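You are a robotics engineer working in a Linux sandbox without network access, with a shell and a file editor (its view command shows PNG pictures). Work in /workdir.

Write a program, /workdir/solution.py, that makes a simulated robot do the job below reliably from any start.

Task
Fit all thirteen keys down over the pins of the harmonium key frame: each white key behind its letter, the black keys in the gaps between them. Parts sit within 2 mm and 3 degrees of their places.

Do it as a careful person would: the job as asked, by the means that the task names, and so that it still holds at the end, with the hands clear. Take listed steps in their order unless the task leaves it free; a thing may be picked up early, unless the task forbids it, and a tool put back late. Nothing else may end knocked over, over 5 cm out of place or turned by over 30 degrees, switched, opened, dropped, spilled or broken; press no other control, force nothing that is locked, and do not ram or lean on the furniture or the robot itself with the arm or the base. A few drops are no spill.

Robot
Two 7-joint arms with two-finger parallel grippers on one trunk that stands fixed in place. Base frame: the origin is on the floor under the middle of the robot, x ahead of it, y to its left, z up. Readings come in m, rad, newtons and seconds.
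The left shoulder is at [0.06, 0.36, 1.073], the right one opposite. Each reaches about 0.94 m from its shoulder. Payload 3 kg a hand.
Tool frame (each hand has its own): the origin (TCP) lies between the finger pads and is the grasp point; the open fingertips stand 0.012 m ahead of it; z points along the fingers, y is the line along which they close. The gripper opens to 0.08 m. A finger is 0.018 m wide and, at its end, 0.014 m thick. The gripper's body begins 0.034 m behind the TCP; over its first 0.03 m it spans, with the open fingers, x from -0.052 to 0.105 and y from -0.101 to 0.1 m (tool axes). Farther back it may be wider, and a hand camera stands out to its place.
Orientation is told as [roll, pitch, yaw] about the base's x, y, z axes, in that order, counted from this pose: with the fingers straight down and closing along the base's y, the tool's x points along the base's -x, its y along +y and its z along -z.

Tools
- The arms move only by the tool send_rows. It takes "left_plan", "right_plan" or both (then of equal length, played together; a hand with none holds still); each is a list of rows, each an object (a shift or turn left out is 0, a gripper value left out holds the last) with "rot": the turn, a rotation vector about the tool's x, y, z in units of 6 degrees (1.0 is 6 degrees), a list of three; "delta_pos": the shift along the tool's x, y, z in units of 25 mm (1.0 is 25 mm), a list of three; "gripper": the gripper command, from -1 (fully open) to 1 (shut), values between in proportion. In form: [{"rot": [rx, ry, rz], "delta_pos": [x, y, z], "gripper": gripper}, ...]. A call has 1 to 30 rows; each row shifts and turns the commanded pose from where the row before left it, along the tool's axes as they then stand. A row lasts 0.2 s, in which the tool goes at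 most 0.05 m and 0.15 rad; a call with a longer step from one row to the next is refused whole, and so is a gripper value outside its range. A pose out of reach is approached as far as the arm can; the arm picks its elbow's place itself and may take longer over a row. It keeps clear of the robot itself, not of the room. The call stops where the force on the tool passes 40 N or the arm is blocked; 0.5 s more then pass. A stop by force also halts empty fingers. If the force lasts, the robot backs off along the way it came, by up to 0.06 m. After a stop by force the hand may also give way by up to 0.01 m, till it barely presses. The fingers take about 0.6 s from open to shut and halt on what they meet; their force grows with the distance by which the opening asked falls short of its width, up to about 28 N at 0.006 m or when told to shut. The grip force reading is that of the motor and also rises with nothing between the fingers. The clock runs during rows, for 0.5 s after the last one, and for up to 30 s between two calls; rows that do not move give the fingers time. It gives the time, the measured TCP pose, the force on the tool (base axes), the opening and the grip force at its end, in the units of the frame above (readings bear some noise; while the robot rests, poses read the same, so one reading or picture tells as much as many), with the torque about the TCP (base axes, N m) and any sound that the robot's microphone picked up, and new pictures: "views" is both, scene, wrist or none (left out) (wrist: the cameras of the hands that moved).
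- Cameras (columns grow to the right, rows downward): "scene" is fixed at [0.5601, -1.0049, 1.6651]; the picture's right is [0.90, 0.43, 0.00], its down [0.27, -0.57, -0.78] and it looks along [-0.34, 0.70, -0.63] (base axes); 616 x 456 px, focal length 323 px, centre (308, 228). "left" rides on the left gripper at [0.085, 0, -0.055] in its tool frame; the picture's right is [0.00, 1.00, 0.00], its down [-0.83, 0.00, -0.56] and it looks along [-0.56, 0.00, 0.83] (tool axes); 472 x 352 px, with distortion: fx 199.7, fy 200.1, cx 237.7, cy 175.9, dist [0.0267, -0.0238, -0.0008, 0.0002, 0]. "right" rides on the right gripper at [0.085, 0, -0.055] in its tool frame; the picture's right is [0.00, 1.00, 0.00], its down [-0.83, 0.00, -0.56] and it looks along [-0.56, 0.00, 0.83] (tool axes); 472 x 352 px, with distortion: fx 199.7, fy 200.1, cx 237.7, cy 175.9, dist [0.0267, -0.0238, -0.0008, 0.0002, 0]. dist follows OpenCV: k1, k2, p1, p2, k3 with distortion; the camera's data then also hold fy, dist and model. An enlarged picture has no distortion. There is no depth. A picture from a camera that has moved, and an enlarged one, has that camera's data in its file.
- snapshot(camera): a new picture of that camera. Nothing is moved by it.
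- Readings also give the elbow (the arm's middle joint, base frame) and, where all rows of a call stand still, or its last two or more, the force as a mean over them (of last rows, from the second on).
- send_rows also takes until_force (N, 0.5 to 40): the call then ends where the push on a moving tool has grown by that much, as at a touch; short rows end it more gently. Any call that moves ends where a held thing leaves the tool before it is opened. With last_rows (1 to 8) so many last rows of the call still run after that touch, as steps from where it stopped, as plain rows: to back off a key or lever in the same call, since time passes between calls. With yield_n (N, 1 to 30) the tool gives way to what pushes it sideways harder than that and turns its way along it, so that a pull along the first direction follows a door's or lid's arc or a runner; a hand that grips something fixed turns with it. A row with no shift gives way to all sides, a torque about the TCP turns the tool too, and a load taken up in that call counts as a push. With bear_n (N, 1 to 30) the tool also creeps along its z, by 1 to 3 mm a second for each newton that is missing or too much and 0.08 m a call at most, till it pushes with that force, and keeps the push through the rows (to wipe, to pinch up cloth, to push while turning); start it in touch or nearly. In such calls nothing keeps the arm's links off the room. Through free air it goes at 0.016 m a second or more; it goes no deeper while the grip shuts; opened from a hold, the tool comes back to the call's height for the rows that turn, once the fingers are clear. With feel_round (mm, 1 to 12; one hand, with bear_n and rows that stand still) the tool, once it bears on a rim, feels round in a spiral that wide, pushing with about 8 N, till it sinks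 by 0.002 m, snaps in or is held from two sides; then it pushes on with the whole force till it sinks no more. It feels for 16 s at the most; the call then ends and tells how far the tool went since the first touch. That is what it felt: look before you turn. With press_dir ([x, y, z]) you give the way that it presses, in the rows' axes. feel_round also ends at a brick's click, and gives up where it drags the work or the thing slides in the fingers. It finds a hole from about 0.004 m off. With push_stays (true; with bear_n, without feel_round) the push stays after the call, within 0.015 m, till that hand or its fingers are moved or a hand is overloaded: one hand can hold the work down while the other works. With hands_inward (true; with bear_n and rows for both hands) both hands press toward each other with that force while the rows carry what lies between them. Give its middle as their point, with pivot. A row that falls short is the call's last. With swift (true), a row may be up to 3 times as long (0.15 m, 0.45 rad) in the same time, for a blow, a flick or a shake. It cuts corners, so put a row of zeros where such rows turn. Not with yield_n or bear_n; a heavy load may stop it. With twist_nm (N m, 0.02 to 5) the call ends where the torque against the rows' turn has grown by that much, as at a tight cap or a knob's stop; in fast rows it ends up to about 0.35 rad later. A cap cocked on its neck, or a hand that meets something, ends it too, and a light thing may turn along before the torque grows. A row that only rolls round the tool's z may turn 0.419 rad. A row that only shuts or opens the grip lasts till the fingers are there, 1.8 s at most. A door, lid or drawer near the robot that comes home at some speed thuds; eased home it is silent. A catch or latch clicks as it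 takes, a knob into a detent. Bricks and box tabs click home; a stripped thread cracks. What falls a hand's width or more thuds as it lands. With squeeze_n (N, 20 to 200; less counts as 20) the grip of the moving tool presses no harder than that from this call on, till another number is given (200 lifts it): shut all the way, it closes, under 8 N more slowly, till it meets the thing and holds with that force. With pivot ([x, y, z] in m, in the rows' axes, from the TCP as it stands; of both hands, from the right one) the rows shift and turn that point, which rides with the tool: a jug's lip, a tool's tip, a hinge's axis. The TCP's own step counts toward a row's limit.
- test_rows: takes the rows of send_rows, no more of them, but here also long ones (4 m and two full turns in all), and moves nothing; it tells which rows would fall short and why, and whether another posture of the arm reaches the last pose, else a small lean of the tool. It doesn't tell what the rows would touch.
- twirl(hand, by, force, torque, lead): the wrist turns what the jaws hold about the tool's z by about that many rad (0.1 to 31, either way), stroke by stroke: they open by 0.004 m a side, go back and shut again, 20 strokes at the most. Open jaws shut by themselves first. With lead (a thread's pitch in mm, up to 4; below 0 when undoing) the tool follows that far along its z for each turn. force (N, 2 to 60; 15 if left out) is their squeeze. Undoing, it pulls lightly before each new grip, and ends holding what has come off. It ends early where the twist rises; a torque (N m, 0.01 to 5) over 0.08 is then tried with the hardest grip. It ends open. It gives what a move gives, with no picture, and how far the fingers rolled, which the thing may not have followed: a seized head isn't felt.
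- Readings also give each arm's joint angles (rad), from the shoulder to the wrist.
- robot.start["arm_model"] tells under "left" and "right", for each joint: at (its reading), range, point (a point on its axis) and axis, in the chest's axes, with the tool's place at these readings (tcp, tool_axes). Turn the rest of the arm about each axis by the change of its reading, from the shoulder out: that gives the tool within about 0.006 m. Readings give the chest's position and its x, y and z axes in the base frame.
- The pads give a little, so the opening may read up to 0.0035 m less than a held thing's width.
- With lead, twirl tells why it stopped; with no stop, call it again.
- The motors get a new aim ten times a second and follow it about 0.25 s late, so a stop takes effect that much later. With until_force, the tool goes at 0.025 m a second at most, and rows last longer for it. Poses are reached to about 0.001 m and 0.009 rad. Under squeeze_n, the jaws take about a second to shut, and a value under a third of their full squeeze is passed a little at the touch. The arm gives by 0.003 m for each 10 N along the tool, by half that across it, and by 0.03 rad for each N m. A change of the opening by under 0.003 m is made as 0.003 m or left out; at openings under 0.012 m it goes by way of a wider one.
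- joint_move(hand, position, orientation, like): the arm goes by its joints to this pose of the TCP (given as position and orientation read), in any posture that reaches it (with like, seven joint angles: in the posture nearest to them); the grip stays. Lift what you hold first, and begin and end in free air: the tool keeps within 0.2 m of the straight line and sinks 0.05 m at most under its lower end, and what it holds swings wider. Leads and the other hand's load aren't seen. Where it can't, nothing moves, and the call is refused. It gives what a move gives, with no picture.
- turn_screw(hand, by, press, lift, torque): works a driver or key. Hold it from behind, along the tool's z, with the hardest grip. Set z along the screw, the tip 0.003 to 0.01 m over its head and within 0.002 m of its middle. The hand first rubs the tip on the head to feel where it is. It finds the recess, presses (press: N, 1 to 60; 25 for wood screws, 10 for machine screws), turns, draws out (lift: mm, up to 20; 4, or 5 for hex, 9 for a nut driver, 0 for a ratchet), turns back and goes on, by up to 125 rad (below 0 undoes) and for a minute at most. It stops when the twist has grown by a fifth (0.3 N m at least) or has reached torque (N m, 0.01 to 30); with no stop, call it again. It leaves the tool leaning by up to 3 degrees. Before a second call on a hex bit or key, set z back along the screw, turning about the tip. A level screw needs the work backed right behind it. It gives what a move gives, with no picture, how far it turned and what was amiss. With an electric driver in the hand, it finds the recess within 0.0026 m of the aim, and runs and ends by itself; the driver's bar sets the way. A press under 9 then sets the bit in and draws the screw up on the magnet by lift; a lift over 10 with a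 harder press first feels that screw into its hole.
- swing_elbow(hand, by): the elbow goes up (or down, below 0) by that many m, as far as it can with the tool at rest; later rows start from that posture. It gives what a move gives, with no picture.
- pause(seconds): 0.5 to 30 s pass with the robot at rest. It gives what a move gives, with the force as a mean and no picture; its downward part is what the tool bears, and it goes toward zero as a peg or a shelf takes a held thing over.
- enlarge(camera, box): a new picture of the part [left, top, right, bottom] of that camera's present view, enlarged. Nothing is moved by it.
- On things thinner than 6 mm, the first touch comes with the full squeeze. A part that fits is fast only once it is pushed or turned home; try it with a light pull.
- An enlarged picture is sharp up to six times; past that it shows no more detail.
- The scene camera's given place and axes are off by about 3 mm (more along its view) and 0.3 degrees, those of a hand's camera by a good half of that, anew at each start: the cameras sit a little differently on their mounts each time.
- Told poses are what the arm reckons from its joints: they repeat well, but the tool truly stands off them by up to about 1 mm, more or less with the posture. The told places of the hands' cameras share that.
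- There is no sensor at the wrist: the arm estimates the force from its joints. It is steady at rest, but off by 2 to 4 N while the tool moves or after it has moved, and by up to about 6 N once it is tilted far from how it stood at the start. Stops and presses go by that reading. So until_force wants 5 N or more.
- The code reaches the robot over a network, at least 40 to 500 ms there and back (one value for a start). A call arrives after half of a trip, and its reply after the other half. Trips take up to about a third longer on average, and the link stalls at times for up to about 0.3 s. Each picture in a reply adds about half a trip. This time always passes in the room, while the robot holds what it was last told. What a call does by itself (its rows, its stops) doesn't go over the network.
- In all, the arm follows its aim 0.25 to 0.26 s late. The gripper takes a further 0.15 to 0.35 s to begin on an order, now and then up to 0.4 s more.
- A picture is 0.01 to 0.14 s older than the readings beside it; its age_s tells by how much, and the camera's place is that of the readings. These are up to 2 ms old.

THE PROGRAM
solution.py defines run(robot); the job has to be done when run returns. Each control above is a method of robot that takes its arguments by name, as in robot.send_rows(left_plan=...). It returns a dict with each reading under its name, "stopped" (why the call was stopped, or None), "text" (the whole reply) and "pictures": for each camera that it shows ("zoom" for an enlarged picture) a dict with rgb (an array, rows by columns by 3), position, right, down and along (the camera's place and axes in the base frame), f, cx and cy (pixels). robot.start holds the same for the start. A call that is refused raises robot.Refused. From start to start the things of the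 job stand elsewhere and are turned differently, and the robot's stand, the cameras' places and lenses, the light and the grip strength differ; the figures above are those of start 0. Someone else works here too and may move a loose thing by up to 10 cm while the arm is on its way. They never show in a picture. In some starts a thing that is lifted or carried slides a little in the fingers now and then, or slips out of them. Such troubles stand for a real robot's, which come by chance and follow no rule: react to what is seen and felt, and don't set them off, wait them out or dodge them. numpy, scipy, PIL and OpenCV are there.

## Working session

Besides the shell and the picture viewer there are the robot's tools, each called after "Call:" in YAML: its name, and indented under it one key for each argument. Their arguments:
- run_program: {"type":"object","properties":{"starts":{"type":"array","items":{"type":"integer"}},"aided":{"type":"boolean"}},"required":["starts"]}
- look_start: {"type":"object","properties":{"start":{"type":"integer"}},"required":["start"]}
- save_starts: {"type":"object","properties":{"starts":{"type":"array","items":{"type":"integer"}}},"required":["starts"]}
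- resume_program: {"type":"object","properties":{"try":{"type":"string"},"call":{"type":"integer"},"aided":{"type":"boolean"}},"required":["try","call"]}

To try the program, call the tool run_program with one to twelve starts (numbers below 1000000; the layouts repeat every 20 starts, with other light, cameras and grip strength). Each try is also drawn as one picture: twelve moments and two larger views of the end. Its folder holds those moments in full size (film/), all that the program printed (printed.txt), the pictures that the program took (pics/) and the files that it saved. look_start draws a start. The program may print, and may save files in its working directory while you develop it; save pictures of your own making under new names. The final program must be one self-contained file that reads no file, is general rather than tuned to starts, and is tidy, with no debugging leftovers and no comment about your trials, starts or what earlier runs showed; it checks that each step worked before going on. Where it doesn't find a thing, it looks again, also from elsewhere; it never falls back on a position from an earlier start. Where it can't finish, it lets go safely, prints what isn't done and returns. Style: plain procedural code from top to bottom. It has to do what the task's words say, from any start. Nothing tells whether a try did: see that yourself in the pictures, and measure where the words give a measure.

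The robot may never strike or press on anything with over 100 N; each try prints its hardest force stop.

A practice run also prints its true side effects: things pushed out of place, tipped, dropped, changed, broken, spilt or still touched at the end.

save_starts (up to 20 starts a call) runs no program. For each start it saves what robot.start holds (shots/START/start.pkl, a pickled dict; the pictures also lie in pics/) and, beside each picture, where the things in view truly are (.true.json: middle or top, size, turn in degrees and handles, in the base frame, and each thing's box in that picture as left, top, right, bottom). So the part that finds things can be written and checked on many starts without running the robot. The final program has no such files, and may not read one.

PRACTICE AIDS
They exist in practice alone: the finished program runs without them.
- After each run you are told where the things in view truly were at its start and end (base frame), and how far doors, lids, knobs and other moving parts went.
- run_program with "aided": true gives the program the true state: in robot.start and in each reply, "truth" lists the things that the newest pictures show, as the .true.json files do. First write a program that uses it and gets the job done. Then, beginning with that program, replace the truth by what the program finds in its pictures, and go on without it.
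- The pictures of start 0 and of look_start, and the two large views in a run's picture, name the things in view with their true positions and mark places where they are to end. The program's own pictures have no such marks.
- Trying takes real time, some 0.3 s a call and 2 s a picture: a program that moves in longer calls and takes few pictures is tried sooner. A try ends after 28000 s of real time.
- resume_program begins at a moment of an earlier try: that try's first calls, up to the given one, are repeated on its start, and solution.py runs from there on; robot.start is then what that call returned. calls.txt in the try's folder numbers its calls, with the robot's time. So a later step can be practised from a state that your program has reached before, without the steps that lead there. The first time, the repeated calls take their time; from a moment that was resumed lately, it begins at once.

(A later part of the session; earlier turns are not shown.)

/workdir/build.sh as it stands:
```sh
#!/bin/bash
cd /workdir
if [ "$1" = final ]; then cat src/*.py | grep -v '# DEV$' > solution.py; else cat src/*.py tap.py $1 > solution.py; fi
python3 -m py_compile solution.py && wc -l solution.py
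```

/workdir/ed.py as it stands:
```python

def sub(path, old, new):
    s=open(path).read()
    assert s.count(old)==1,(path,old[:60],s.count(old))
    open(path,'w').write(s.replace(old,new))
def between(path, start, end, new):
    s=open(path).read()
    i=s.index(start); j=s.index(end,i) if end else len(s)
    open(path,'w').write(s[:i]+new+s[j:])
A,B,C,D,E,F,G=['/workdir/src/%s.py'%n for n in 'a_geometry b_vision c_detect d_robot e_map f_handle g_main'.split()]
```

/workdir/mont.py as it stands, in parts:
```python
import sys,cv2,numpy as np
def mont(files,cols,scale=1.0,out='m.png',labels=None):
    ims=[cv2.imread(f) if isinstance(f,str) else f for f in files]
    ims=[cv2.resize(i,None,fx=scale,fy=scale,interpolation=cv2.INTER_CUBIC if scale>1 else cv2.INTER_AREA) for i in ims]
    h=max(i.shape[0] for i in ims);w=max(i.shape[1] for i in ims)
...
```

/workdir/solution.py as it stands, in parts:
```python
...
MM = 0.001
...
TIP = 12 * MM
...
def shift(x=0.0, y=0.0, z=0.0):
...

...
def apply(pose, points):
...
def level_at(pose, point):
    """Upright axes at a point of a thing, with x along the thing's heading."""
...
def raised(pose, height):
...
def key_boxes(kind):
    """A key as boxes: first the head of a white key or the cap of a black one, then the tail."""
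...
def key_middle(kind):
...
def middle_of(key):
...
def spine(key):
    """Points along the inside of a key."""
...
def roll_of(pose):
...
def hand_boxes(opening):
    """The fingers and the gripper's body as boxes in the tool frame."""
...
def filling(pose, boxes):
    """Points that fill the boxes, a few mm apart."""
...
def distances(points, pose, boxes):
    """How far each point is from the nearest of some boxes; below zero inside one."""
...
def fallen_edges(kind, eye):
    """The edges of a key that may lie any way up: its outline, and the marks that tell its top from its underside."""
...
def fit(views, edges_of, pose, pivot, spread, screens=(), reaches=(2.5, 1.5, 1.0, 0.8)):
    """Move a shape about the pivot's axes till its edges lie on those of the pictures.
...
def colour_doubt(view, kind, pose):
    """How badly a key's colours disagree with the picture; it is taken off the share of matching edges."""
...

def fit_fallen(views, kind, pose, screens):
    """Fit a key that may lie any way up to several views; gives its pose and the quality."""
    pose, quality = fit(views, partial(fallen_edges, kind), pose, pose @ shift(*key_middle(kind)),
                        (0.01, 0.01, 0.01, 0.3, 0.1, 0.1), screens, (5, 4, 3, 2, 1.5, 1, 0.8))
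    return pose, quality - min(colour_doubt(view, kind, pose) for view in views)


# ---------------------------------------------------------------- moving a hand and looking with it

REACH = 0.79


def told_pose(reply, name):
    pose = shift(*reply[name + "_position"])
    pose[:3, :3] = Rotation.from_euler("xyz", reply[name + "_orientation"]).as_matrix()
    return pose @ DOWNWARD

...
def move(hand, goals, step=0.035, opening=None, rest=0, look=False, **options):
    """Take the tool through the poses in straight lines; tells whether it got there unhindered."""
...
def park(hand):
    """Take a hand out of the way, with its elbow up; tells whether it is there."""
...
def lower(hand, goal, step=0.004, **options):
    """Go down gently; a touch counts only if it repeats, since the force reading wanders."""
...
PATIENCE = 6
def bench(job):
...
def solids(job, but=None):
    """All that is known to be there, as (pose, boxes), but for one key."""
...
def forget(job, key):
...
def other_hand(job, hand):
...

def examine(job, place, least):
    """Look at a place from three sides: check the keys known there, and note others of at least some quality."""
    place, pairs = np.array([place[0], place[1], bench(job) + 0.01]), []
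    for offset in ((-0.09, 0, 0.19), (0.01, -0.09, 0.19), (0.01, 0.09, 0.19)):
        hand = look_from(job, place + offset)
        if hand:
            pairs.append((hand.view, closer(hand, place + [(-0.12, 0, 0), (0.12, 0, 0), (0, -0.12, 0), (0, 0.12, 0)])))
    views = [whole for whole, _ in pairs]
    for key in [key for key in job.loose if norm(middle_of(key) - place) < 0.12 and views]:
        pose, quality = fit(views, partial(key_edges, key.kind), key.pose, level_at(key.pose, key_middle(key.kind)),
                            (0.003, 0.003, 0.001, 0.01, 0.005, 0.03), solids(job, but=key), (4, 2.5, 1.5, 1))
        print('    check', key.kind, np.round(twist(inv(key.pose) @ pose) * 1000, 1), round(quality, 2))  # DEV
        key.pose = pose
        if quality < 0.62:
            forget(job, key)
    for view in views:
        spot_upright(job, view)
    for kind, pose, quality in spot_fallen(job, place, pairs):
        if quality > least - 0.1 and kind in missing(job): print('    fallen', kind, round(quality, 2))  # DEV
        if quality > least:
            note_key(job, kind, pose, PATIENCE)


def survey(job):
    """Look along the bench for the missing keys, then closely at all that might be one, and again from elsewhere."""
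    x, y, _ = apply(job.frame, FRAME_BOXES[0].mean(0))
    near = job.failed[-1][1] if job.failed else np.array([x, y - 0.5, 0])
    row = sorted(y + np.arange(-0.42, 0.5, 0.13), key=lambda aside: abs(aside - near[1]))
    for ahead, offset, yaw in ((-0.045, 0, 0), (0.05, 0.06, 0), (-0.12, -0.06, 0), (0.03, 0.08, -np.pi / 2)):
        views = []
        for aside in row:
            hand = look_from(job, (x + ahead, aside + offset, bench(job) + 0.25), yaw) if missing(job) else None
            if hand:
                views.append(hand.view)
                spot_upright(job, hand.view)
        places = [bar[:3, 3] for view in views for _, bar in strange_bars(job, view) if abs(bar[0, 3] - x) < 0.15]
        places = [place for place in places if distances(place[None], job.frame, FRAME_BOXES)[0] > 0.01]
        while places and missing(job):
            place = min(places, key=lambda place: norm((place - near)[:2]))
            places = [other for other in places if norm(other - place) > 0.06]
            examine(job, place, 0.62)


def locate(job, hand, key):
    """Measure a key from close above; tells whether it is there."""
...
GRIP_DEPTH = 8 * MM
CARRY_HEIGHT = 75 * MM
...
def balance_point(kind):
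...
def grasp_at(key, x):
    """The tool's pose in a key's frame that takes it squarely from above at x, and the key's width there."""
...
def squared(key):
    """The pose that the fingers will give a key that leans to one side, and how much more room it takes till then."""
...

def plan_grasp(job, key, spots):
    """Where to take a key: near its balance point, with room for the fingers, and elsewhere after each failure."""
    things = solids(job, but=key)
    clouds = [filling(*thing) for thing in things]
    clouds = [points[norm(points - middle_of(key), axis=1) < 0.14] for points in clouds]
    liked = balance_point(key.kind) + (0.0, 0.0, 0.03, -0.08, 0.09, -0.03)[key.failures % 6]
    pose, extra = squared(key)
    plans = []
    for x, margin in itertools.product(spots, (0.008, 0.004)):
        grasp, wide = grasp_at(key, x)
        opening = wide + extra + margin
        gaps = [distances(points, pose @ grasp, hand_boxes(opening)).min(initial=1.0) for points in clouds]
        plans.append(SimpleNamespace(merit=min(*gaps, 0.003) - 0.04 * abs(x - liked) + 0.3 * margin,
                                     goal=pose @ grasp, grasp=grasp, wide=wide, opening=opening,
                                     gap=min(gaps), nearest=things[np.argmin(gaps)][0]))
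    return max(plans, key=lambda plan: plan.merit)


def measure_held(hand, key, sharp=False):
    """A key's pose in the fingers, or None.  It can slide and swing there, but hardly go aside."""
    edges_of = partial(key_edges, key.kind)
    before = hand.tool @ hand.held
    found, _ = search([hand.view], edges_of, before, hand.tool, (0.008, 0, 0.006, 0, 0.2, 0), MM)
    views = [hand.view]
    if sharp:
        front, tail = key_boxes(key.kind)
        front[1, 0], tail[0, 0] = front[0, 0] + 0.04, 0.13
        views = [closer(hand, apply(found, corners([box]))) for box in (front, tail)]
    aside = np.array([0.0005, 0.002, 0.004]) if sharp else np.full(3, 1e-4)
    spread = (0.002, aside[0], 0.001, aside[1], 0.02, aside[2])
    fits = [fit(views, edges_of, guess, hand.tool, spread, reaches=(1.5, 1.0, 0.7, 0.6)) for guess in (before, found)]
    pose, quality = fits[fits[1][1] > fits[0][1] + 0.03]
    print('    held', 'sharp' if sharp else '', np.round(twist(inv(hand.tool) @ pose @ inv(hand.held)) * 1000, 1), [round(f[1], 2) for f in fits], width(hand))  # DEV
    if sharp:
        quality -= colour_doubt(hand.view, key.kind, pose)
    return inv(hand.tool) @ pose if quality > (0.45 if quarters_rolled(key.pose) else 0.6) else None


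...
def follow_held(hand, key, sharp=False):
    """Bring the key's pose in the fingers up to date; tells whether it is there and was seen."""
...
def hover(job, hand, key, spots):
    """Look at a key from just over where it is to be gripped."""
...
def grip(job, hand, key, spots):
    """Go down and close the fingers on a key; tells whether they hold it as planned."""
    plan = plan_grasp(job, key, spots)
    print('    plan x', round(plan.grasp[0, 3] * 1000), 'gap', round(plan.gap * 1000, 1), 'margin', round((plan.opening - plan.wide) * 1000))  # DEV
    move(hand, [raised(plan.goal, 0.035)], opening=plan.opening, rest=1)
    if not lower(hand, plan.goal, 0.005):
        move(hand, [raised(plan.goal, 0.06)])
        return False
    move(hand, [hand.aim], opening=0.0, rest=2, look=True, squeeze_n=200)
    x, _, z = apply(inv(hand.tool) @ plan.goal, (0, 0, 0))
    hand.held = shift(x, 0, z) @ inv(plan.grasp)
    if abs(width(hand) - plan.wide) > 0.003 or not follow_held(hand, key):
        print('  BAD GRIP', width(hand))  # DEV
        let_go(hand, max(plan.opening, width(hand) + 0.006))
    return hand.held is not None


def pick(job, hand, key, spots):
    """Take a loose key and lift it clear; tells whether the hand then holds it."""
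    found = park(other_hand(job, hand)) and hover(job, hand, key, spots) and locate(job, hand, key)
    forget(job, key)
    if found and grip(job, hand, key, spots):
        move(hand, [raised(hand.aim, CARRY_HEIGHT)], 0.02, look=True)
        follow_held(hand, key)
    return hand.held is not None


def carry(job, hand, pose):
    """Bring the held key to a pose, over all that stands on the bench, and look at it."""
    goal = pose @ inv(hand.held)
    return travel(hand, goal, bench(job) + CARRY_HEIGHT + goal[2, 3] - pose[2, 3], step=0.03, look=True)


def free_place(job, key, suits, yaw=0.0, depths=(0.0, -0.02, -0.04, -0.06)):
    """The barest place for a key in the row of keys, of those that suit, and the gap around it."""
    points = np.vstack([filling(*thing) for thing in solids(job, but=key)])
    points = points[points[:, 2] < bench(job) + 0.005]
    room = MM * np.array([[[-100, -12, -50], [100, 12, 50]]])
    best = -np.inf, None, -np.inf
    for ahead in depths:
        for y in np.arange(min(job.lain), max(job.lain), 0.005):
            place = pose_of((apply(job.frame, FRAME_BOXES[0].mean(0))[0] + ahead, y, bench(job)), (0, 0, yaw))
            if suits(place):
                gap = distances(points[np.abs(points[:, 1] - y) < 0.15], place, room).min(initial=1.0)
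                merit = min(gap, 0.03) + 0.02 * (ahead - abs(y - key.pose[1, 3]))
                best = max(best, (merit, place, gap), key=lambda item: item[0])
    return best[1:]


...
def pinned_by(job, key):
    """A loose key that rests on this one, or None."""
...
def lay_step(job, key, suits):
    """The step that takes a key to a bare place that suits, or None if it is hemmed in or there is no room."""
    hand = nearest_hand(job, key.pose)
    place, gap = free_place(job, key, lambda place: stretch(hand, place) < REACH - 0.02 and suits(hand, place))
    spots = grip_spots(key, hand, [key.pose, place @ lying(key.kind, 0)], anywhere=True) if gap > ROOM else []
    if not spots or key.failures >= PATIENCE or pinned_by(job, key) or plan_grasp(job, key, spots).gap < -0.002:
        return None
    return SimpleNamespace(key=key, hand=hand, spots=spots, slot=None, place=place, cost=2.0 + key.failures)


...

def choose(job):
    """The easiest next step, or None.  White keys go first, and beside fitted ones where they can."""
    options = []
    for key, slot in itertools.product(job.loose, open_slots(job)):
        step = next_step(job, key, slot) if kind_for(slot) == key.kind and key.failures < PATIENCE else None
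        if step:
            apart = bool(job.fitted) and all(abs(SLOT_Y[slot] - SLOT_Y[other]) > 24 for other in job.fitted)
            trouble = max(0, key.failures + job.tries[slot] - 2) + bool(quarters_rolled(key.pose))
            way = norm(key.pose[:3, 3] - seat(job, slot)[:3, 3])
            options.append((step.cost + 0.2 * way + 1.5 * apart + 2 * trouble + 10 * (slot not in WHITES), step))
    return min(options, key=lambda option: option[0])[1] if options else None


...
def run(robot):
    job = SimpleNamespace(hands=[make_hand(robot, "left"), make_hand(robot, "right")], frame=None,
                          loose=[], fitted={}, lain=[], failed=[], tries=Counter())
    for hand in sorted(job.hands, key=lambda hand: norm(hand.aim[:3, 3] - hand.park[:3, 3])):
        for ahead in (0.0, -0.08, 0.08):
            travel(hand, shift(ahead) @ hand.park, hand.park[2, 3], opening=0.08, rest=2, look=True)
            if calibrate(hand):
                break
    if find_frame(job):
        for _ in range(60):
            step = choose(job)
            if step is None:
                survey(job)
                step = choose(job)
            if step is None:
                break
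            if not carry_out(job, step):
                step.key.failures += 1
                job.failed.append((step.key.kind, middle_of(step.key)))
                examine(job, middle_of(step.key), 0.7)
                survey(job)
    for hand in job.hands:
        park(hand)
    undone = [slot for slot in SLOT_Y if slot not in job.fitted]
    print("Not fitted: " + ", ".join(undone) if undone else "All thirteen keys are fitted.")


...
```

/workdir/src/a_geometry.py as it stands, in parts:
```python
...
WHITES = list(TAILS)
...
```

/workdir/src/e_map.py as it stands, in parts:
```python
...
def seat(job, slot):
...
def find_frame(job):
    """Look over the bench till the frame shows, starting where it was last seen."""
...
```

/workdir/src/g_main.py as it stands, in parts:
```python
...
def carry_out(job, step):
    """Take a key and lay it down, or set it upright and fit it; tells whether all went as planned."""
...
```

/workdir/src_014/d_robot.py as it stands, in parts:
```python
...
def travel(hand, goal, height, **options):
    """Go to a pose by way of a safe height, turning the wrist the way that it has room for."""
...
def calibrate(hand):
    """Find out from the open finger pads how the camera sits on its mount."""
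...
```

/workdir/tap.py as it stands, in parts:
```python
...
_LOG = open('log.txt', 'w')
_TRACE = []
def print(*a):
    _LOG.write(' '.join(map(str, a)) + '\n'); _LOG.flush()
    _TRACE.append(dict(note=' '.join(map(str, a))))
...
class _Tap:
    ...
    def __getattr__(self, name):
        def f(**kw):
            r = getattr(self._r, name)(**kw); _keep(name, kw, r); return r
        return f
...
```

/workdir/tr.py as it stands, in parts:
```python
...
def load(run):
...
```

```bash
cd /workdir && python3 - <<'E'
exec(open('ed.py').read())
between(C,'def fit_fallen',None,'''def fit_fallen(views, kind, pose, screens):
    """Fit a key that may lie any way up to several views; gives its pose and the quality.

    Any long edge matches a key's sides, so its ends and marks have to match on their own.
    """
    def short_edges(eye):
        edges = fallen_edges(kind, eye)
        return edges[np.abs(edges[:, 3]) < 0.9]

    pose, quality = fit(views, partial(fallen_edges, kind), pose, pose @ shift(*key_middle(kind)),
                        (0.01, 0.01, 0.01, 0.3, 0.1, 0.1), screens, (5, 4, 3, 2, 1.5, 1, 0.8))
    _, ends = fit(views, short_edges, pose, pose, [1e-5] * 6, screens, [0.8])
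    return pose, min(quality, ends + 0.1) - min(colour_doubt(view, kind, pose) for view in views)


''')
sub(E,'''def examine(job, place, least):
    """Look at a place from three sides: check the keys known there, and note others of at least some quality."""''','''def examine(job, place):
    """Look at a place from three sides: check the keys known there, and note others however they lie."""''')
sub(E,"quality > least - 0.1 and","quality > 0.58 and")
sub(E,"if quality > least:","if quality > 0.65:")
sub(E,"examine(job, place, 0.62)","examine(job, place)")
sub(E,'''def survey(job):
    """Look along the bench for the missing keys, then closely at all that might be one, and again from elsewhere."""''','''def survey(job, rounds):
    """Look along the bench for missing keys, then closely at all that might be one; each round from elsewhere."""''')
sub(E,"((-0.045, 0, 0), (0.05, 0.06, 0), (-0.12, -0.06, 0), (0.03, 0.08, -np.pi / 2)):","[(-0.045, 0, 0), (0.05, 0.06, 0), (-0.12, -0.06, 0), (0.03, 0.08, -np.pi / 2)][:rounds]:")
sub(E,"if abs(bar[0, 3] - x) < 0.15]","if abs(bar[0, 3] - x) < 0.13]")
between(F,'def plan_grasp','def measure_held','''def leaning(key):
    return abs(np.sin(2 * roll_of(key.pose))) > 0.4


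def surroundings(job, key):
    """Points that fill all that is near a key."""
    points = np.vstack([filling(*thing) for thing in solids(job, but=key)])
    return points[norm(points - middle_of(key), axis=1) < 0.14]


def plan_grasp(job, key, spots, moved=np.eye(4)):
    """Where to take a key: near its balance point, with room for the fingers, and elsewhere after failures.

    A leaning key is taken lower down, since the fingers would ride up on its sloping faces.
    """
    points = surroundings(job, key)
    liked = balance_point(key.kind) + (0.0, 0.0, 0.03, -0.08, 0.09, -0.03)[key.failures % 6]
    pose, extra = squared(key)
    plans = []
    for x, margin in itertools.product(spots, (0.008, 0.004)):
        grasp, wide = grasp_at(key, x)
        grasp = grasp @ shift(z=min(extra / 2, apply(pose @ grasp, (0, 0, TIP))[2] - bench(job) - 0.002))
        goal, opening = moved @ pose @ grasp, wide + extra + margin
        gap = distances(points, goal, hand_boxes(opening)).min(initial=1.0)
        plans.append(SimpleNamespace(merit=min(gap, 0.003) - 0.04 * abs(x - liked) + 0.3 * margin,
                                     goal=goal, grasp=grasp, wide=wide, opening=opening, gap=gap))
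    return max(plans, key=lambda plan: plan.merit)


def plan_drag(job, key, spots):
    """How to slide a hemmed-in key into the open under the shut fingertips: their first and last pose, or None."""
    points = surroundings(job, key)
    tips = [squared(key)[0] @ grasp_at(key, x)[0] @ shift(0, aside * MM, -GRIP_DEPTH) for aside in (0, 5, -5, 10, -10)
            for x in sorted(spots, key=lambda x: abs(x - balance_point(key.kind)))]
    tip = next((tip for tip in tips if distances(points, raised(tip, -0.002), hand_boxes(0)).min(initial=1.0) > MM), None)
    across = level_at(key.pose, (0, 0, 0))[:3, 1]
    for aside in (0.024, -0.024, 0.016, -0.016, 0.008, -0.008) if tip is not None else ():
        moved = shift(*across * aside)
        on_bench = min(job.lain) < apply(moved, middle_of(key))[1] < max(job.lain)
        free = distances(points, moved @ key.pose, key_boxes(key.kind)).min(initial=1.0) > -MM
        if on_bench and free and plan_grasp(job, key, spots, moved).gap > MM:
            return tip, moved @ tip
    return None


''')
sub(F,'look=True, squeeze_n=200)\n    x, _, z','look=True, squeeze_n=20 if leaning(key) else 200)\n    x, _, z')
between(F,'def pick','def carry','''def drag(hand, first, last):
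    """Slide a key along the bench under the shut fingertips."""
    print('  DRAG', np.round(last[:3, 3] - first[:3, 3], 3))  # DEV
    move(hand, [raised(first, 0.035)], opening=0.0, rest=4)
    lower(hand, raised(first, -0.004))
    if hand.aim[2, 3] < first[2, 3] + 0.012:
        move(hand, [hand.aim, hand.aim, hand.aim, last @ inv(first) @ hand.aim], 0.004, bear_n=8)
    move(hand, [raised(hand.aim, 0.06)], 0.02)


def pick(job, hand, key, spots):
    """Take a loose key and lift it clear, or first slide it free; tells whether the hand then holds it."""
    found = park(other_hand(job, hand)) and hover(job, hand, key, spots) and locate(job, hand, key)
    forget(job, key)
    stroke = plan_drag(job, key, spots) if found and plan_grasp(job, key, spots).gap < -MM else None
    if stroke:
        drag(hand, *stroke)
    elif found and grip(job, hand, key, spots):
        move(hand, [raised(hand.aim, CARRY_HEIGHT)], 0.02, look=True)
        follow_held(hand, key)
    return hand.held is not None


''')
sub(F,'np.arange(min(job.lain), max(job.lain), 0.005)','np.arange(min(job.lain) + 0.02, max(job.lain) - 0.02, 0.005)')
sub(G,'''    if not spots or key.failures >= PATIENCE or pinned_by(job, key) or plan_grasp(job, key, spots).gap < -0.002:
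        return None
''','''    if not spots or key.failures >= PATIENCE or pinned_by(job, key):
        return None
    if plan_grasp(job, key, spots).gap < -MM and not plan_drag(job, key, spots):
        return None
''')
between(G,'    plan = plan_grasp(job, key, spots)\n    if plan.gap > 0','def choose','''    if plan_grasp(job, key, spots).gap > 0 and key.failures < 3 and not leaning(key):
        return step
    step.cost += 3
    beside = [other for other in job.loose
              if other is not key and distances(spine(other), key.pose, key_boxes(key.kind)).min() < 0.03]
    return next(filter(None, (lay_step(job, other, any_place) for other in [key, *beside])), step)


''')
sub(G,'''                survey(job)
                step = choose(job)''','''                survey(job, rounds=4)
                step = choose(job)''')
sub(G,'''                examine(job, middle_of(step.key), 0.7)
                survey(job)''','''                examine(job, middle_of(step.key))
                survey(job, rounds=1)''')
sub('tap.py','''            r = getattr(self._r, name)(**kw); _keep''','''            if len(_TRACE) > _LIMIT: raise RuntimeError('too many calls')
            r = getattr(self._r, name)(**kw); _keep''')
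sub('tap.py','_TRACE = []\n','_TRACE = []\n_LIMIT = 1500\n')
E
python3 - <<'E'
from dev import *
for r in ('016_start21','016_start44'): T=load(r); print(len(T),[e['reply'].get('right_grip_force') for e in T if e.get('kw',{}).get('squeeze_n') and 'right_plan' in e['kw']][:5])
T=load('016_start0')
import re
for i,e in enumerate(T):
    if e.get('note','').startswith('STEP A A right None q 2'): print(i,sum('call' in x for x in T[:i])); break
E
grep -n "" runs/016_start0/calls.txt | sed -n '1,3p'; ls -la --time-style=full-iso runs/016_*/log.txt runs/016_*/solution.py
```

```text
806 [38.1, 38.1, 37.8, 38.4, 37.8]
781 [23.3, 22.8, 22.7, 22.8, 22.6]
390 218
1:1 3.4 s send_rows
2:2 3.6 s enlarge
3:3 3.7 s enlarge
-rw-r--r-- 1 agent agent 49817 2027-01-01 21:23:15.984566199 +0000 runs/016_start0/log.txt
-rw-r--r-- 1 agent agent 65300 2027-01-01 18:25:14.171317714 +0000 runs/016_start0/solution.py
-rw-r--r-- 1 agent agent 18207 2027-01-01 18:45:35.083990976 +0000 runs/016_start21/log.txt
-rw-r--r-- 1 agent agent 65300 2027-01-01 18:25:20.747783232 +0000 runs/016_start21/solution.py
-rw-r--r-- 1 agent agent 17811 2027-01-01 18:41:54.359982908 +0000 runs/016_start44/log.txt
-rw-r--r-- 1 agent agent 65300 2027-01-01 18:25:22.182195177 +0000 runs/016_start44/solution.py
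```

```bash
cd /workdir && cat > x5.py <<'E'
def _run(robot):
    job = SimpleNamespace(hands=[make_hand(robot, "left"), make_hand(robot, "right")], frame=None,
                          loose=[], fitted={}, lain=[-0.45,0.4], failed=[], tries=Counter())
    for hand in job.hands:
        travel(hand, hand.park, hand.park[2, 3], opening=0.08, rest=2, look=True); calibrate(hand)
    find_frame(job)
    for s in WHITES:
        if s!='A': job.fitted[s]=SimpleNamespace(kind=s,pose=seat(job,s),failures=0)
    examine(job,(0.614,-0.168))
    for _ in range(4):
        step=choose(job)
        if step is None or 'A' in job.fitted: break
        if not carry_out(job, step):
            step.key.failures += 1
            job.failed.append((step.key.kind, middle_of(step.key)))
            examine(job, middle_of(step.key))
_make_hand=make_hand
def make_hand(robot,name):
    if 'arm_model' not in robot.start or name not in robot.start['pictures']:
        s0=_pickle.load(open('/workdir/shots/0/start.pkl','rb'))
        robot.start={**s0,**robot.start,'pictures':{**robot.start['pictures'],**{n:robot.snapshot(camera=n)['pictures'][n] for n in ('left','right')}}}
    return _make_hand(robot,name)
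E
./build.sh x5.py
```

```text
1410 solution.py
```

Call:
resume_program:
  try: "016_start0"
  call: 217
  aided: true

```text
start 0: the program ran to its end; ended at 792 s after 104 calls; force stops 0; side effects: none; picture: runs/017_start0/film.png
truly, at the start (base frame, m): harmonium key frame middle [0.598, -0.044, 0.826], turned -92.0 degrees; white low c key middle [0.626, -0.298, 0.81], turned -90.0 degrees; black key middle [0.713, 0.146, 0.816], turned -92.0 degrees; white d key middle [0.591, -0.456, 0.81], turned -90.0 degrees; black key middle [0.649, -0.251, 0.816], turned -91.0 degrees; white e key middle [0.637, 0.308, 0.81], turned -89.0 degrees; white f key middle [0.697, 0.408, 0.81], turned -77.0 degrees; black key middle [0.645, 0.343, 0.816], turned -90.0 degrees; white g key middle [0.612, 0.106, 0.81], turned -90.0 degrees; black key middle [0.587, -0.394, 0.816], turned -102.0 degrees; white a key middle [0.602, -0.204, 0.81], turned -94.0 degrees; black key middle [0.639, 0.245, 0.816], turned -75.0 degrees; white b key middle [0.627, -0.341, 0.81], turned -90.0 degrees; white high c key middle [0.666, 0.185, 0.81], turned -92.0 degrees; lighter trigger middle [0.775, -0.352, 0.83], slid to -0.0 (shut 0.0, open 0.003); long gas lighter middle [0.775, -0.384, 0.812], turned -90.0 degrees
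truly, at the end (base frame, m): harmonium key frame middle [0.598, -0.044, 0.826], turned -92.0 degrees; white low c key middle [0.609, 0.038, 0.837], turned -92.0 degrees; black key middle [0.713, 0.146, 0.816], turned -92.0 degrees; white d key middle [0.608, 0.015, 0.837], turned -92.0 degrees; black key middle [0.649, -0.251, 0.816], turned -91.0 degrees; white e key middle [0.607, -0.009, 0.837], turned -91.0 degrees; white f key middle [0.606, -0.032, 0.837], turned -92.0 degrees; black key middle [0.645, 0.343, 0.816], turned -90.0 degrees; white g key middle [0.606, -0.056, 0.837], turned -92.0 degrees; black key middle [0.587, -0.394, 0.816], turned -102.0 degrees; white a key middle [0.605, -0.079, 0.837], turned -92.0 degrees; black key middle [0.639, 0.245, 0.816], turned -75.0 degrees; white b key middle [0.604, -0.103, 0.837], turned -92.0 degrees; white high c key middle [0.604, -0.127, 0.837], turned -92.0 degrees; plant jug middle [0.833, -0.185, 0.86], turned 0.0 degrees; music box lid middle [0.867, -0.005, 0.882], turned to -0.0 degrees (shut 0.0, open 100.0)
truly, parts that move: lighter trigger slides from 0 (shut) to 3 (open) mm: -0 at the start, -0 to -0 on the way, -0 at the end; music box lid turns from 0 (shut) to 100 (open) degrees: -0 at the start, -0 to -0 on the way, -0 at the end; typewriter stop key slides from 0 (shut) to 12 (open) mm: -0 at the start, -0 to -0 on the way, -0 at the end; typewriter comma key slides from 0 (shut) to 12 (open) mm: -0 at the start, -0 to -0 on the way, -0 at the end; typewriter space bar slides from 0 (shut) to 10 (open) mm: -0 at the start, -0 to -0 on the way, -0 at the end; typewriter M key slides from 0 (shut) to 12 (open) mm: -0 at the start, -0 to -0 on the way, -0 at the end; music box crank turns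 from 0 (shut) to 360 (open) degrees: -0 at the start, -0 to -0 on the way, -0 at the end
```

```bash
cd /workdir && grep -vE "^    (at|frame|held)" runs/017_start0/log.txt | cut -c1-140 | head -40
```

```text
  pads left [-0.35 -0.87 -0.16] 0.91
  pads right [ 1.51  0.06 -1.95] 0.98
  spotted black [ 0.649 -0.252  0.817] -1 roll 0 pitch 0 fails 0
  spotted black [ 0.588 -0.395  0.816] -12 roll 0 pitch 0 fails 0
    fallen A 0.95
  spotted A [ 0.614 -0.168  0.811] 0 roll -180 pitch 0 fails 0
STEP A None right [ 0.6 -0.2] q 2 t 589.9
    confirm A [-0.5 -0.  -0.1  0.  -1.5  1.7] 0.96 19.2
  DRAG [-0.    -0.024  0.   ]
      short right stopped in row 11 (right hand): the force on the tool changed by as mu [ 0.1  0.4 -3.9 -0.  -1.6 -2.5] [-0.7, 2.8, -1.1]
      short right stopped in row 3 (right hand): the force on the tool changed by as muc [ 0.3  0.4 -3.9 -0.  -1.6 -2.5] [-0.7, 1.8, -1.0]
      short right None [ 0.2  0.1  7.3 -5.  -3.  -0. ] [-1.5, 1.6, 0.6]
    check black [ 0.2 -0.1 -0.8 -2.9 -3.5  2.1] 0.97
    fallen A 0.92
  spotted A [ 0.616 -0.191  0.811] -5 roll -180 pitch 0 fails 0
STEP A None right [ 0.6 -0.2] q 2 t 636.8
    confirm A [-0.5 -0.1 -0.2  0.1 -3.4  1.6] 0.96 19.5
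    plan x 150 gap 3.0 margin 4
STEP A A right None q 2 t 681.3
    confirm A [0.5 0.  0.8 0.  1.8 5.1] 0.96 19.2
    plan x 82 gap 8.3 margin 8
    helper 0.0199 [-0.9, -0.8, 1.8] [0.686, 0.634, -0.211, 1.84, 2.056, 1.339, -0.915]
    confirm A [ 0.4 -4.5 -4.3 -0.3 -2.3  4.4] 0.9 167.3
    plan x 82 gap 38.1 margin 8
    helper 0.0129 [0.1, 1.1, 0.7] [0.73, 0.759, -0.106, 1.595, 2.108, 1.162, -0.867]
    confirm A [-0.8 -5.3  4.2 -0.1 -0.1  3.3] 1.0 161.1
    plan x 82 gap 42.1 margin 8
    seated A [ 0.5  0.2 -0.7  0.5 -0.6  0.2] 1.0
```

```bash
cd /workdir && ./build.sh x4.py
```

```text
1399 solution.py
```

Call:
run_program:
  starts: [102,103,108,116,119,105]
  aided: true

```text
start 102: the program ran to its end; ended at 1307 s after 505 calls; force stops 0; side effects: none; picture: runs/018_start102/film.png
truly, at the start (base frame, m): harmonium key frame middle [0.721, -0.149, 0.826], turned -90.0 degrees; white low c key middle [0.693, -0.4, 0.81], turned -86.0 degrees; black key middle [0.75, 0.049, 0.816], turned -90.0 degrees; white d key middle [0.705, -0.554, 0.81], turned -87.0 degrees; black key middle [0.711, -0.343, 0.816], turned -87.0 degrees; white e key middle [0.736, 0.205, 0.81], turned -91.0 degrees; white f key middle [0.697, 0.309, 0.81], turned 84.0 degrees; black key middle [0.818, 0.245, 0.816], turned -88.0 degrees; white g key middle [0.775, 0.009, 0.81], turned -86.0 degrees; black key middle [0.759, -0.493, 0.816], turned -91.0 degrees; white a key middle [0.704, -0.293, 0.81], turned -90.0 degrees; black key middle [0.77, 0.145, 0.816], turned -70.0 degrees; white b key middle [0.73, -0.452, 0.81], turned -87.0 degrees; white high c key middle [0.719, 0.087, 0.81], turned -91.0 degrees; music box lid middle [0.967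, -0.105, 0.882], turned to -0.0 degrees (shut 0.0, open 100.0)
truly, at the end (base frame, m): harmonium key frame middle [0.721, -0.149, 0.826], turned -90.0 degrees; white low c key middle [0.729, -0.066, 0.837], turned -90.0 degrees; black key middle [0.754, -0.076, 0.843], turned -90.0 degrees; white d key middle [0.729, -0.09, 0.837], turned -90.0 degrees; black key middle [0.754, -0.2, 0.843], turned -90.0 degrees; white e key middle [0.729, -0.114, 0.837], turned -90.0 degrees; white f key middle [0.729, -0.137, 0.837], turned -90.0 degrees; black key middle [0.754, -0.145, 0.843], turned -91.0 degrees; white g key middle [0.728, -0.16, 0.837], turned -90.0 degrees; black key middle [0.754, -0.172, 0.843], turned -90.0 degrees; white a key middle [0.729, -0.184, 0.837], turned -90.0 degrees; black key middle [0.754, -0.105, 0.843], turned -90.0 degrees; white b key middle [0.729, -0.208, 0.837], turned -90.0 degrees; white high c key middle [0.728, -0.231, 0.837], turned -90.0 degrees
truly, parts that move: music box lid turns from 0 (shut) to 100 (open) degrees: -0 at the start, -0 to -0 on the way, -0 at the end; lighter trigger slides from 0 (shut) to 3 (open) mm: -0 at the start, -0 to -0 on the way, -0 at the end; typewriter stop key slides from 0 (shut) to 12 (open) mm: -0 at the start, -0 to -0 on the way, -0 at the end; typewriter comma key slides from 0 (shut) to 12 (open) mm: -0 at the start, -0 to -0 on the way, -0 at the end; typewriter space bar slides from 0 (shut) to 10 (open) mm: -0 at the start, -0 to -0 on the way, -0 at the end; typewriter M key slides from 0 (shut) to 12 (open) mm: -0 at the start, -0 to -0 on the way, -0 at the end; typewriter X key slides from 0 (shut) to 12 (open) mm: -0 at the start, -0 to -0 on the way, -0 at the end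; music box crank turns from 0 (shut) to 360 (open) degrees: -0 at the start, -0 to -0 on the way, -0 at the end

start 103: the program ran to its end; ended at 1278 s after 481 calls; force stops 0; side effects: none; picture: runs/018_start103/film.png
truly, at the start (base frame, m): harmonium key frame middle [0.686, 0.054, 0.826], turned -87.0 degrees; white low c key middle [0.663, -0.188, 0.81], turned -89.0 degrees; black key middle [0.701, 0.249, 0.816], turned -90.0 degrees; white d key middle [0.667, -0.345, 0.81], turned -95.0 degrees; black key middle [0.677, -0.138, 0.816], turned -90.0 degrees; white e key middle [0.757, 0.392, 0.81], turned -97.0 degrees; white f key middle [0.664, 0.499, 0.81], turned -99.0 degrees; black key middle [0.635, 0.448, 0.816], turned -93.0 degrees; white g key middle [0.643, 0.209, 0.81], turned -93.0 degrees; black key middle [0.698, -0.301, 0.816], turned -90.0 degrees; white a key middle [0.667, -0.104, 0.81], turned -90.0 degrees; black key middle [0.75, 0.337, 0.816], turned -89.0 degrees; white b key middle [0.656, -0.254, 0.81], turned -91.0 degrees; white high c key middle [0.719, 0.29, 0.81], turned -87.0 degrees; lighter trigger middle [0.825, -0.252, 0.83], slid to -0.0 (shut 0.0, open 0.003); long gas lighter middle [0.825, -0.284, 0.812], turned -90.0 degrees
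truly, at the end (base frame, m): harmonium key frame middle [0.686, 0.054, 0.826], turned -87.0 degrees; white low c key middle [0.689, 0.137, 0.837], turned -87.0 degrees; black key middle [0.715, 0.129, 0.843], turned -86.0 degrees; white d key middle [0.69, 0.113, 0.837], turned -87.0 degrees; black key middle [0.722, 0.005, 0.843], turned -87.0 degrees; white e key middle [0.692, 0.09, 0.837], turned -87.0 degrees; white f key middle [0.694, 0.066, 0.837], turned -87.0 degrees; black key middle [0.719, 0.06, 0.843], turned -87.0 degrees; white g key middle [0.695, 0.043, 0.837], turned -87.0 degrees; black key middle [0.72, 0.032, 0.843], turned -87.0 degrees; white a key middle [0.696, 0.019, 0.837], turned -87.0 degrees; black key middle [0.716, 0.1, 0.843], turned -87.0 degrees; white b key middle [0.698, -0.004, 0.837], turned -87.0 degrees; white high c key middle [0.699, -0.028, 0.837], turned -86.0 degrees
truly, parts that move: lighter trigger slides from 0 (shut) to 3 (open) mm: -0 at the start, -0 to -0 on the way, -0 at the end; music box lid turns from 0 (shut) to 100 (open) degrees: -0 at the start, -0 to -0 on the way, -0 at the end; typewriter stop key slides from 0 (shut) to 12 (open) mm: -0 at the start, -0 to -0 on the way, -0 at the end; typewriter comma key slides from 0 (shut) to 12 (open) mm: -0 at the start, -0 to -0 on the way, -0 at the end; typewriter space bar slides from 0 (shut) to 10 (open) mm: -0 at the start, -0 to -0 on the way, -0 at the end; typewriter M key slides from 0 (shut) to 12 (open) mm: -0 at the start, -0 to -0 on the way, -0 at the end; typewriter V key slides from 0 (shut) to 12 (open) mm: -0 at the start, -0 to -0 on the way, -0 at the end; typewriter B key slides from 0 (shut) to 12 (open) mm: -0 at the start, -0 to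 -0 on the way, -0 at the end

start 108: the program ran to its end; ended at 1469 s after 556 calls; force stops 0; side effects: none; picture: runs/018_start108/film.png
truly, at the start (base frame, m): harmonium key frame middle [0.639, -0.059, 0.826], turned 93.0 degrees; white low c key middle [0.581, -0.312, 0.81], turned -89.0 degrees; black key middle [0.623, 0.139, 0.816], turned -90.0 degrees; white d key middle [0.638, -0.443, 0.81], turned -93.0 degrees; black key middle [0.605, -0.264, 0.816], turned -88.0 degrees; white e key middle [0.597, 0.295, 0.81], turned -86.0 degrees; white f key middle [0.697, 0.422, 0.81], turned -103.0 degrees; black key middle [0.657, 0.343, 0.816], turned -95.0 degrees; white g key middle [0.612, 0.102, 0.81], turned -89.0 degrees; black key middle [0.673, -0.4, 0.816], turned -88.0 degrees; white a key middle [0.63, -0.206, 0.81], turned -92.0 degrees; black key middle [0.648, 0.235, 0.816], turned -93.0 degrees; white b key middle [0.633, -0.363, 0.81], turned -91.0 degrees; white high c key middle [0.663, 0.196, 0.81], turned -89.0 degrees; music box lid middle [0.867, -0.005, 0.882], turned to -0.0 degrees (shut 0.0, open 100.0); walnut music box middle [0.87, -0.005, 0.837], turned -90.0 degrees
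truly, at the end (base frame, m): harmonium key frame middle [0.639, -0.059, 0.826], turned 93.0 degrees; white low c key middle [0.636, -0.142, 0.837], turned 93.0 degrees; black key middle [0.603, -0.011, 0.843], turned 94.0 degrees; white d key middle [0.635, -0.118, 0.837], turned 93.0 degrees; black key middle [0.609, -0.105, 0.843], turned 94.0 degrees; white e key middle [0.633, -0.095, 0.837], turned 93.0 degrees; white f key middle [0.632, -0.072, 0.837], turned 93.0 degrees; black key middle [0.607, -0.065, 0.843], turned 93.0 degrees; white g key middle [0.631, -0.048, 0.837], turned 93.0 degrees; black key middle [0.611, -0.135, 0.843], turned 93.0 degrees; white a key middle [0.63, -0.025, 0.837], turned 94.0 degrees; black key middle [0.605, -0.038, 0.843], turned 93.0 degrees; white b key middle [0.628, -0.001, 0.837], turned 93.0 degrees; white high c key middle [0.626, 0.022, 0.837], turned 93.0 degrees; lighter trigger middle [0.775, -0.352, 0.83], slid to -0.0 (shut 0.0, open 0.003); long gas lighter middle [0.775, -0.384, 0.812], turned -90.0 degrees
truly, parts that move: music box lid turns from 0 (shut) to 100 (open) degrees: -0 at the start, -0 to -0 on the way, -0 at the end; lighter trigger slides from 0 (shut) to 3 (open) mm: -0 at the start, -0 to -0 on the way, -0 at the end; typewriter stop key slides from 0 (shut) to 12 (open) mm: -0 at the start, -0 to -0 on the way, -0 at the end; typewriter space bar slides from 0 (shut) to 10 (open) mm: -0 at the start, -0 to -0 on the way, -0 at the end; typewriter M key slides from 0 (shut) to 12 (open) mm: -0 at the start, -0 to -0 on the way, -0 at the end; typewriter comma key slides from 0 (shut) to 12 (open) mm: -0 at the start, -0 to -0 on the way, -0 at the end; typewriter V key slides from 0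 (shut) to 12 (open) mm: -0 at the start, -0 to -0 on the way, -0 at the end; typewriter C key slides from 0 (shut) to 12 (open) mm: -0 at the start, -0 to -0 on the way, -0 at the end

start 116: the program ran to its end; ended at 1368 s after 537 calls; force stops 0; side effects: none; picture: runs/018_start116/film.png
truly, at the start (base frame, m): harmonium key frame middle [0.616, -0.007, 0.826], turned -88.0 degrees; white low c key middle [0.601, -0.243, 0.81], turned -94.0 degrees; black key middle [0.69, 0.193, 0.816], turned -90.0 degrees; white d key middle [0.621, -0.4, 0.81], turned -87.0 degrees; black key middle [0.617, -0.198, 0.816], turned -93.0 degrees; white e key middle [0.63, 0.339, 0.81], turned -87.0 degrees; white f key middle [0.706, 0.459, 0.81], turned -90.0 degrees; black key middle [0.581, 0.424, 0.816], turned -92.0 degrees; white g key middle [0.61, 0.147, 0.81], turned -97.0 degrees; black key middle [0.661, -0.349, 0.816], turned -90.0 degrees; white a key middle [0.646, -0.15, 0.81], turned 92.0 degrees; black key middle [0.69, 0.293, 0.816], turned -85.0 degrees; white b key middle [0.61, -0.307, 0.81], turned -87.0 degrees; white high c key middle [0.587, 0.246, 0.81], turned -94.0 degrees; lighter trigger middle [0.775, -0.302, 0.83], slid to -0.0 (shut 0.0, open 0.003); long gas lighter middle [0.775, -0.334, 0.812], turned -90.0 degrees
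truly, at the end (base frame, m): harmonium key frame middle [0.616, -0.007, 0.826], turned -88.0 degrees; white low c key middle [0.623, 0.075, 0.837], turned -88.0 degrees; black key middle [0.647, 0.066, 0.843], turned -88.0 degrees; white d key middle [0.623, 0.052, 0.837], turned -88.0 degrees; black key middle [0.651, -0.058, 0.843], turned -88.0 degrees; white e key middle [0.624, 0.028, 0.837], turned -88.0 degrees; white f key middle [0.625, 0.004, 0.837], turned -88.0 degrees; black key middle [0.649, -0.003, 0.843], turned -88.0 degrees; white g key middle [0.625, -0.019, 0.837], turned -88.0 degrees; black key middle [0.65, -0.03, 0.843], turned -88.0 degrees; white a key middle [0.626, -0.042, 0.837], turned -88.0 degrees; black key middle [0.649, 0.038, 0.843], turned -88.0 degrees; white b key middle [0.626, -0.066, 0.837], turned -88.0 degrees; white high c key middle [0.627, -0.089, 0.837], turned -88.0 degrees; lighter trigger middle [0.775, -0.302, 0.83], slid to -0.0 (shut 0.0, open 0.003); long gas lighter middle [0.775, -0.334, 0.812], turned -90.0 degrees
truly, parts that move: lighter trigger slides from 0 (shut) to 3 (open) mm: -0 at the start, -0 to -0 on the way, -0 at the end; music box lid turns from 0 (shut) to 100 (open) degrees: -0 at the start, -0 to -0 on the way, -0 at the end; typewriter stop key slides from 0 (shut) to 12 (open) mm: -0 at the start, -0 to -0 on the way, -0 at the end; typewriter space bar slides from 0 (shut) to 10 (open) mm: -0 at the start, -0 to -0 on the way, -0 at the end; typewriter M key slides from 0 (shut) to 12 (open) mm: -0 at the start, -0 to -0 on the way, -0 at the end; music box crank turns from 0 (shut) to 360 (open) degrees: -0 at the start, -0 to -0 on the way, -0 at the end; typewriter comma key slides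 from 0 (shut) to 12 (open) mm: -0 at the start, -0 to -0 on the way, -0 at the end; typewriter V key slides from 0 (shut) to 12 (open) mm: -0 at the start, -0 to -0 on the way, -0 at the end

start 119: the program ran to its end; ended at 1069 s after 451 calls; force stops 0; side effects: none; picture: runs/018_start119/film.png
truly, at the start (base frame, m): harmonium key frame middle [0.679, -0.152, 0.826], turned -94.0 degrees; white low c key middle [0.692, -0.414, 0.81], turned -89.0 degrees; black key middle [0.682, 0.046, 0.816], turned -88.0 degrees; white d key middle [0.692, -0.549, 0.81], turned -95.0 degrees; black key middle [0.723, -0.362, 0.816], turned -100.0 degrees; white e key middle [0.717, 0.189, 0.81], turned -90.0 degrees; white f key middle [0.735, 0.289, 0.81], turned -89.0 degrees; black key middle [0.673, 0.247, 0.816], turned -95.0 degrees; white g key middle [0.74, 0.008, 0.81], turned -91.0 degrees; black key middle [0.701, -0.503, 0.816], turned -93.0 degrees; white a key middle [0.668, -0.316, 0.81], turned -90.0 degrees; black key middle [0.696, 0.147, 0.816], turned -90.0 degrees; white b key middle [0.637, -0.465, 0.81], turned -91.0 degrees; white high c key middle [0.65, 0.105, 0.81], turned -86.0 degrees
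truly, at the end (base frame, m): harmonium key frame middle [0.679, -0.152, 0.826], turned -94.0 degrees; white low c key middle [0.693, -0.07, 0.837], turned -94.0 degrees; black key middle [0.718, -0.081, 0.843], turned -94.0 degrees; white d key middle [0.691, -0.094, 0.837], turned -94.0 degrees; black key middle [0.71, -0.177, 0.843], turned -94.0 degrees; white e key middle [0.69, -0.117, 0.837], turned -94.0 degrees; white f key middle [0.687, -0.141, 0.837], turned -94.0 degrees; black key middle [0.713, -0.151, 0.843], turned -94.0 degrees; white g key middle [0.686, -0.164, 0.837], turned -94.0 degrees; black key middle [0.708, -0.205, 0.843], turned -95.0 degrees; white a key middle [0.685, -0.187, 0.837], turned -94.0 degrees; black key middle [0.715, -0.11, 0.843], turned -94.0 degrees; white b key middle [0.683, -0.211, 0.837], turned -94.0 degrees; white high c key middle [0.681, -0.234, 0.837], turned -94.0 degrees; lighter trigger middle [0.825, -0.452, 0.83], slid to -0.0 (shut 0.0, open 0.003)
truly, parts that move: lighter trigger slides from 0 (shut) to 3 (open) mm: -0 at the start, -0 to -0 on the way, -0 at the end; music box lid turns from 0 (shut) to 100 (open) degrees: -0 at the start, -0 to -0 on the way, -0 at the end; typewriter stop key slides from 0 (shut) to 12 (open) mm: -0 at the start, -0 to -0 on the way, -0 at the end; typewriter comma key slides from 0 (shut) to 12 (open) mm: -0 at the start, -0 to -0 on the way, -0 at the end; typewriter space bar slides from 0 (shut) to 10 (open) mm: -0 at the start, -0 to -0 on the way, -0 at the end; typewriter M key slides from 0 (shut) to 12 (open) mm: -0 at the start, -0 to -0 on the way, -0 at the end; music box crank turns from 0 (shut) to 360 (open) degrees: -0 at the start, -0 to -0 on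 the way, -0 at the end; typewriter V key slides from 0 (shut) to 12 (open) mm: -0 at the start, -0 to -0 on the way, -0 at the end

start 105: the program ran to its end; ended at 1448 s after 508 calls; force stops 0; side effects: none; picture: runs/018_start105/film.png
truly, at the start (base frame, m): harmonium key frame middle [0.708, -0.09, 0.826], turned -92.0 degrees; white low c key middle [0.735, -0.357, 0.81], turned -91.0 degrees; black key middle [0.803, 0.099, 0.816], turned -87.0 degrees; white d key middle [0.724, -0.513, 0.81], turned -88.0 degrees; black key middle [0.74, -0.294, 0.816], turned -91.0 degrees; white e key middle [0.688, 0.251, 0.81], turned -93.0 degrees; white f key middle [0.748, 0.367, 0.81], turned -107.0 degrees; black key middle [0.745, 0.294, 0.816], turned -90.0 degrees; white g key middle [0.726, 0.051, 0.81], turned -90.0 degrees; black key middle [0.756, -0.455, 0.816], turned -74.0 degrees; white a key middle [0.716, -0.252, 0.81], turned -93.0 degrees; black key middle [0.769, 0.192, 0.816], turned -91.0 degrees; white b key middle [0.719, -0.398, 0.81], turned -90.0 degrees; white high c key middle [0.704, 0.138, 0.81], turned -90.0 degrees
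truly, at the end (base frame, m): harmonium key frame middle [0.708, -0.09, 0.826], turned -92.0 degrees; white low c key middle [0.719, -0.008, 0.837], turned -91.0 degrees; black key middle [0.743, -0.047, 0.843], turned -92.0 degrees; white d key middle [0.717, -0.031, 0.837], turned -92.0 degrees; black key middle [0.74, -0.141, 0.843], turned -92.0 degrees; white e key middle [0.717, -0.055, 0.837], turned -92.0 degrees; white f key middle [0.717, -0.078, 0.837], turned -91.0 degrees; black key middle [0.744, -0.018, 0.843], turned -91.0 degrees; white g key middle [0.716, -0.101, 0.837], turned -92.0 degrees; black key middle [0.741, -0.115, 0.843], turned -92.0 degrees; white a key middle [0.715, -0.126, 0.837], turned -92.0 degrees; black key middle [0.742, -0.087, 0.843], turned -92.0 degrees; white b key middle [0.715, -0.149, 0.837], turned -92.0 degrees; white high c key middle [0.714, -0.172, 0.837], turned -92.0 degrees
truly, parts that move: music box lid turns from 0 (shut) to 100 (open) degrees: -0 at the start, -0 to -0 on the way, -0 at the end; lighter trigger slides from 0 (shut) to 3 (open) mm: -0 at the start, -0 to -0 on the way, -0 at the end; typewriter stop key slides from 0 (shut) to 12 (open) mm: -0 at the start, -0 to -0 on the way, -0 at the end; typewriter comma key slides from 0 (shut) to 12 (open) mm: -0 at the start, -0 to -0 on the way, -0 at the end; typewriter space bar slides from 0 (shut) to 10 (open) mm: -0 at the start, -0 to -0 on the way, -0 at the end; typewriter M key slides from 0 (shut) to 12 (open) mm: -0 at the start, -0 to -0 on the way, -0 at the end; music box crank turns from 0 (shut) to 360 (open) degrees: -0 at the start, -0 to -0 on the way, -0 at the end; typewriter C key slides from 0 (shut) to 12 (open) mm: -0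 at the start, -0 to -0 on the way, -0 at the end
```

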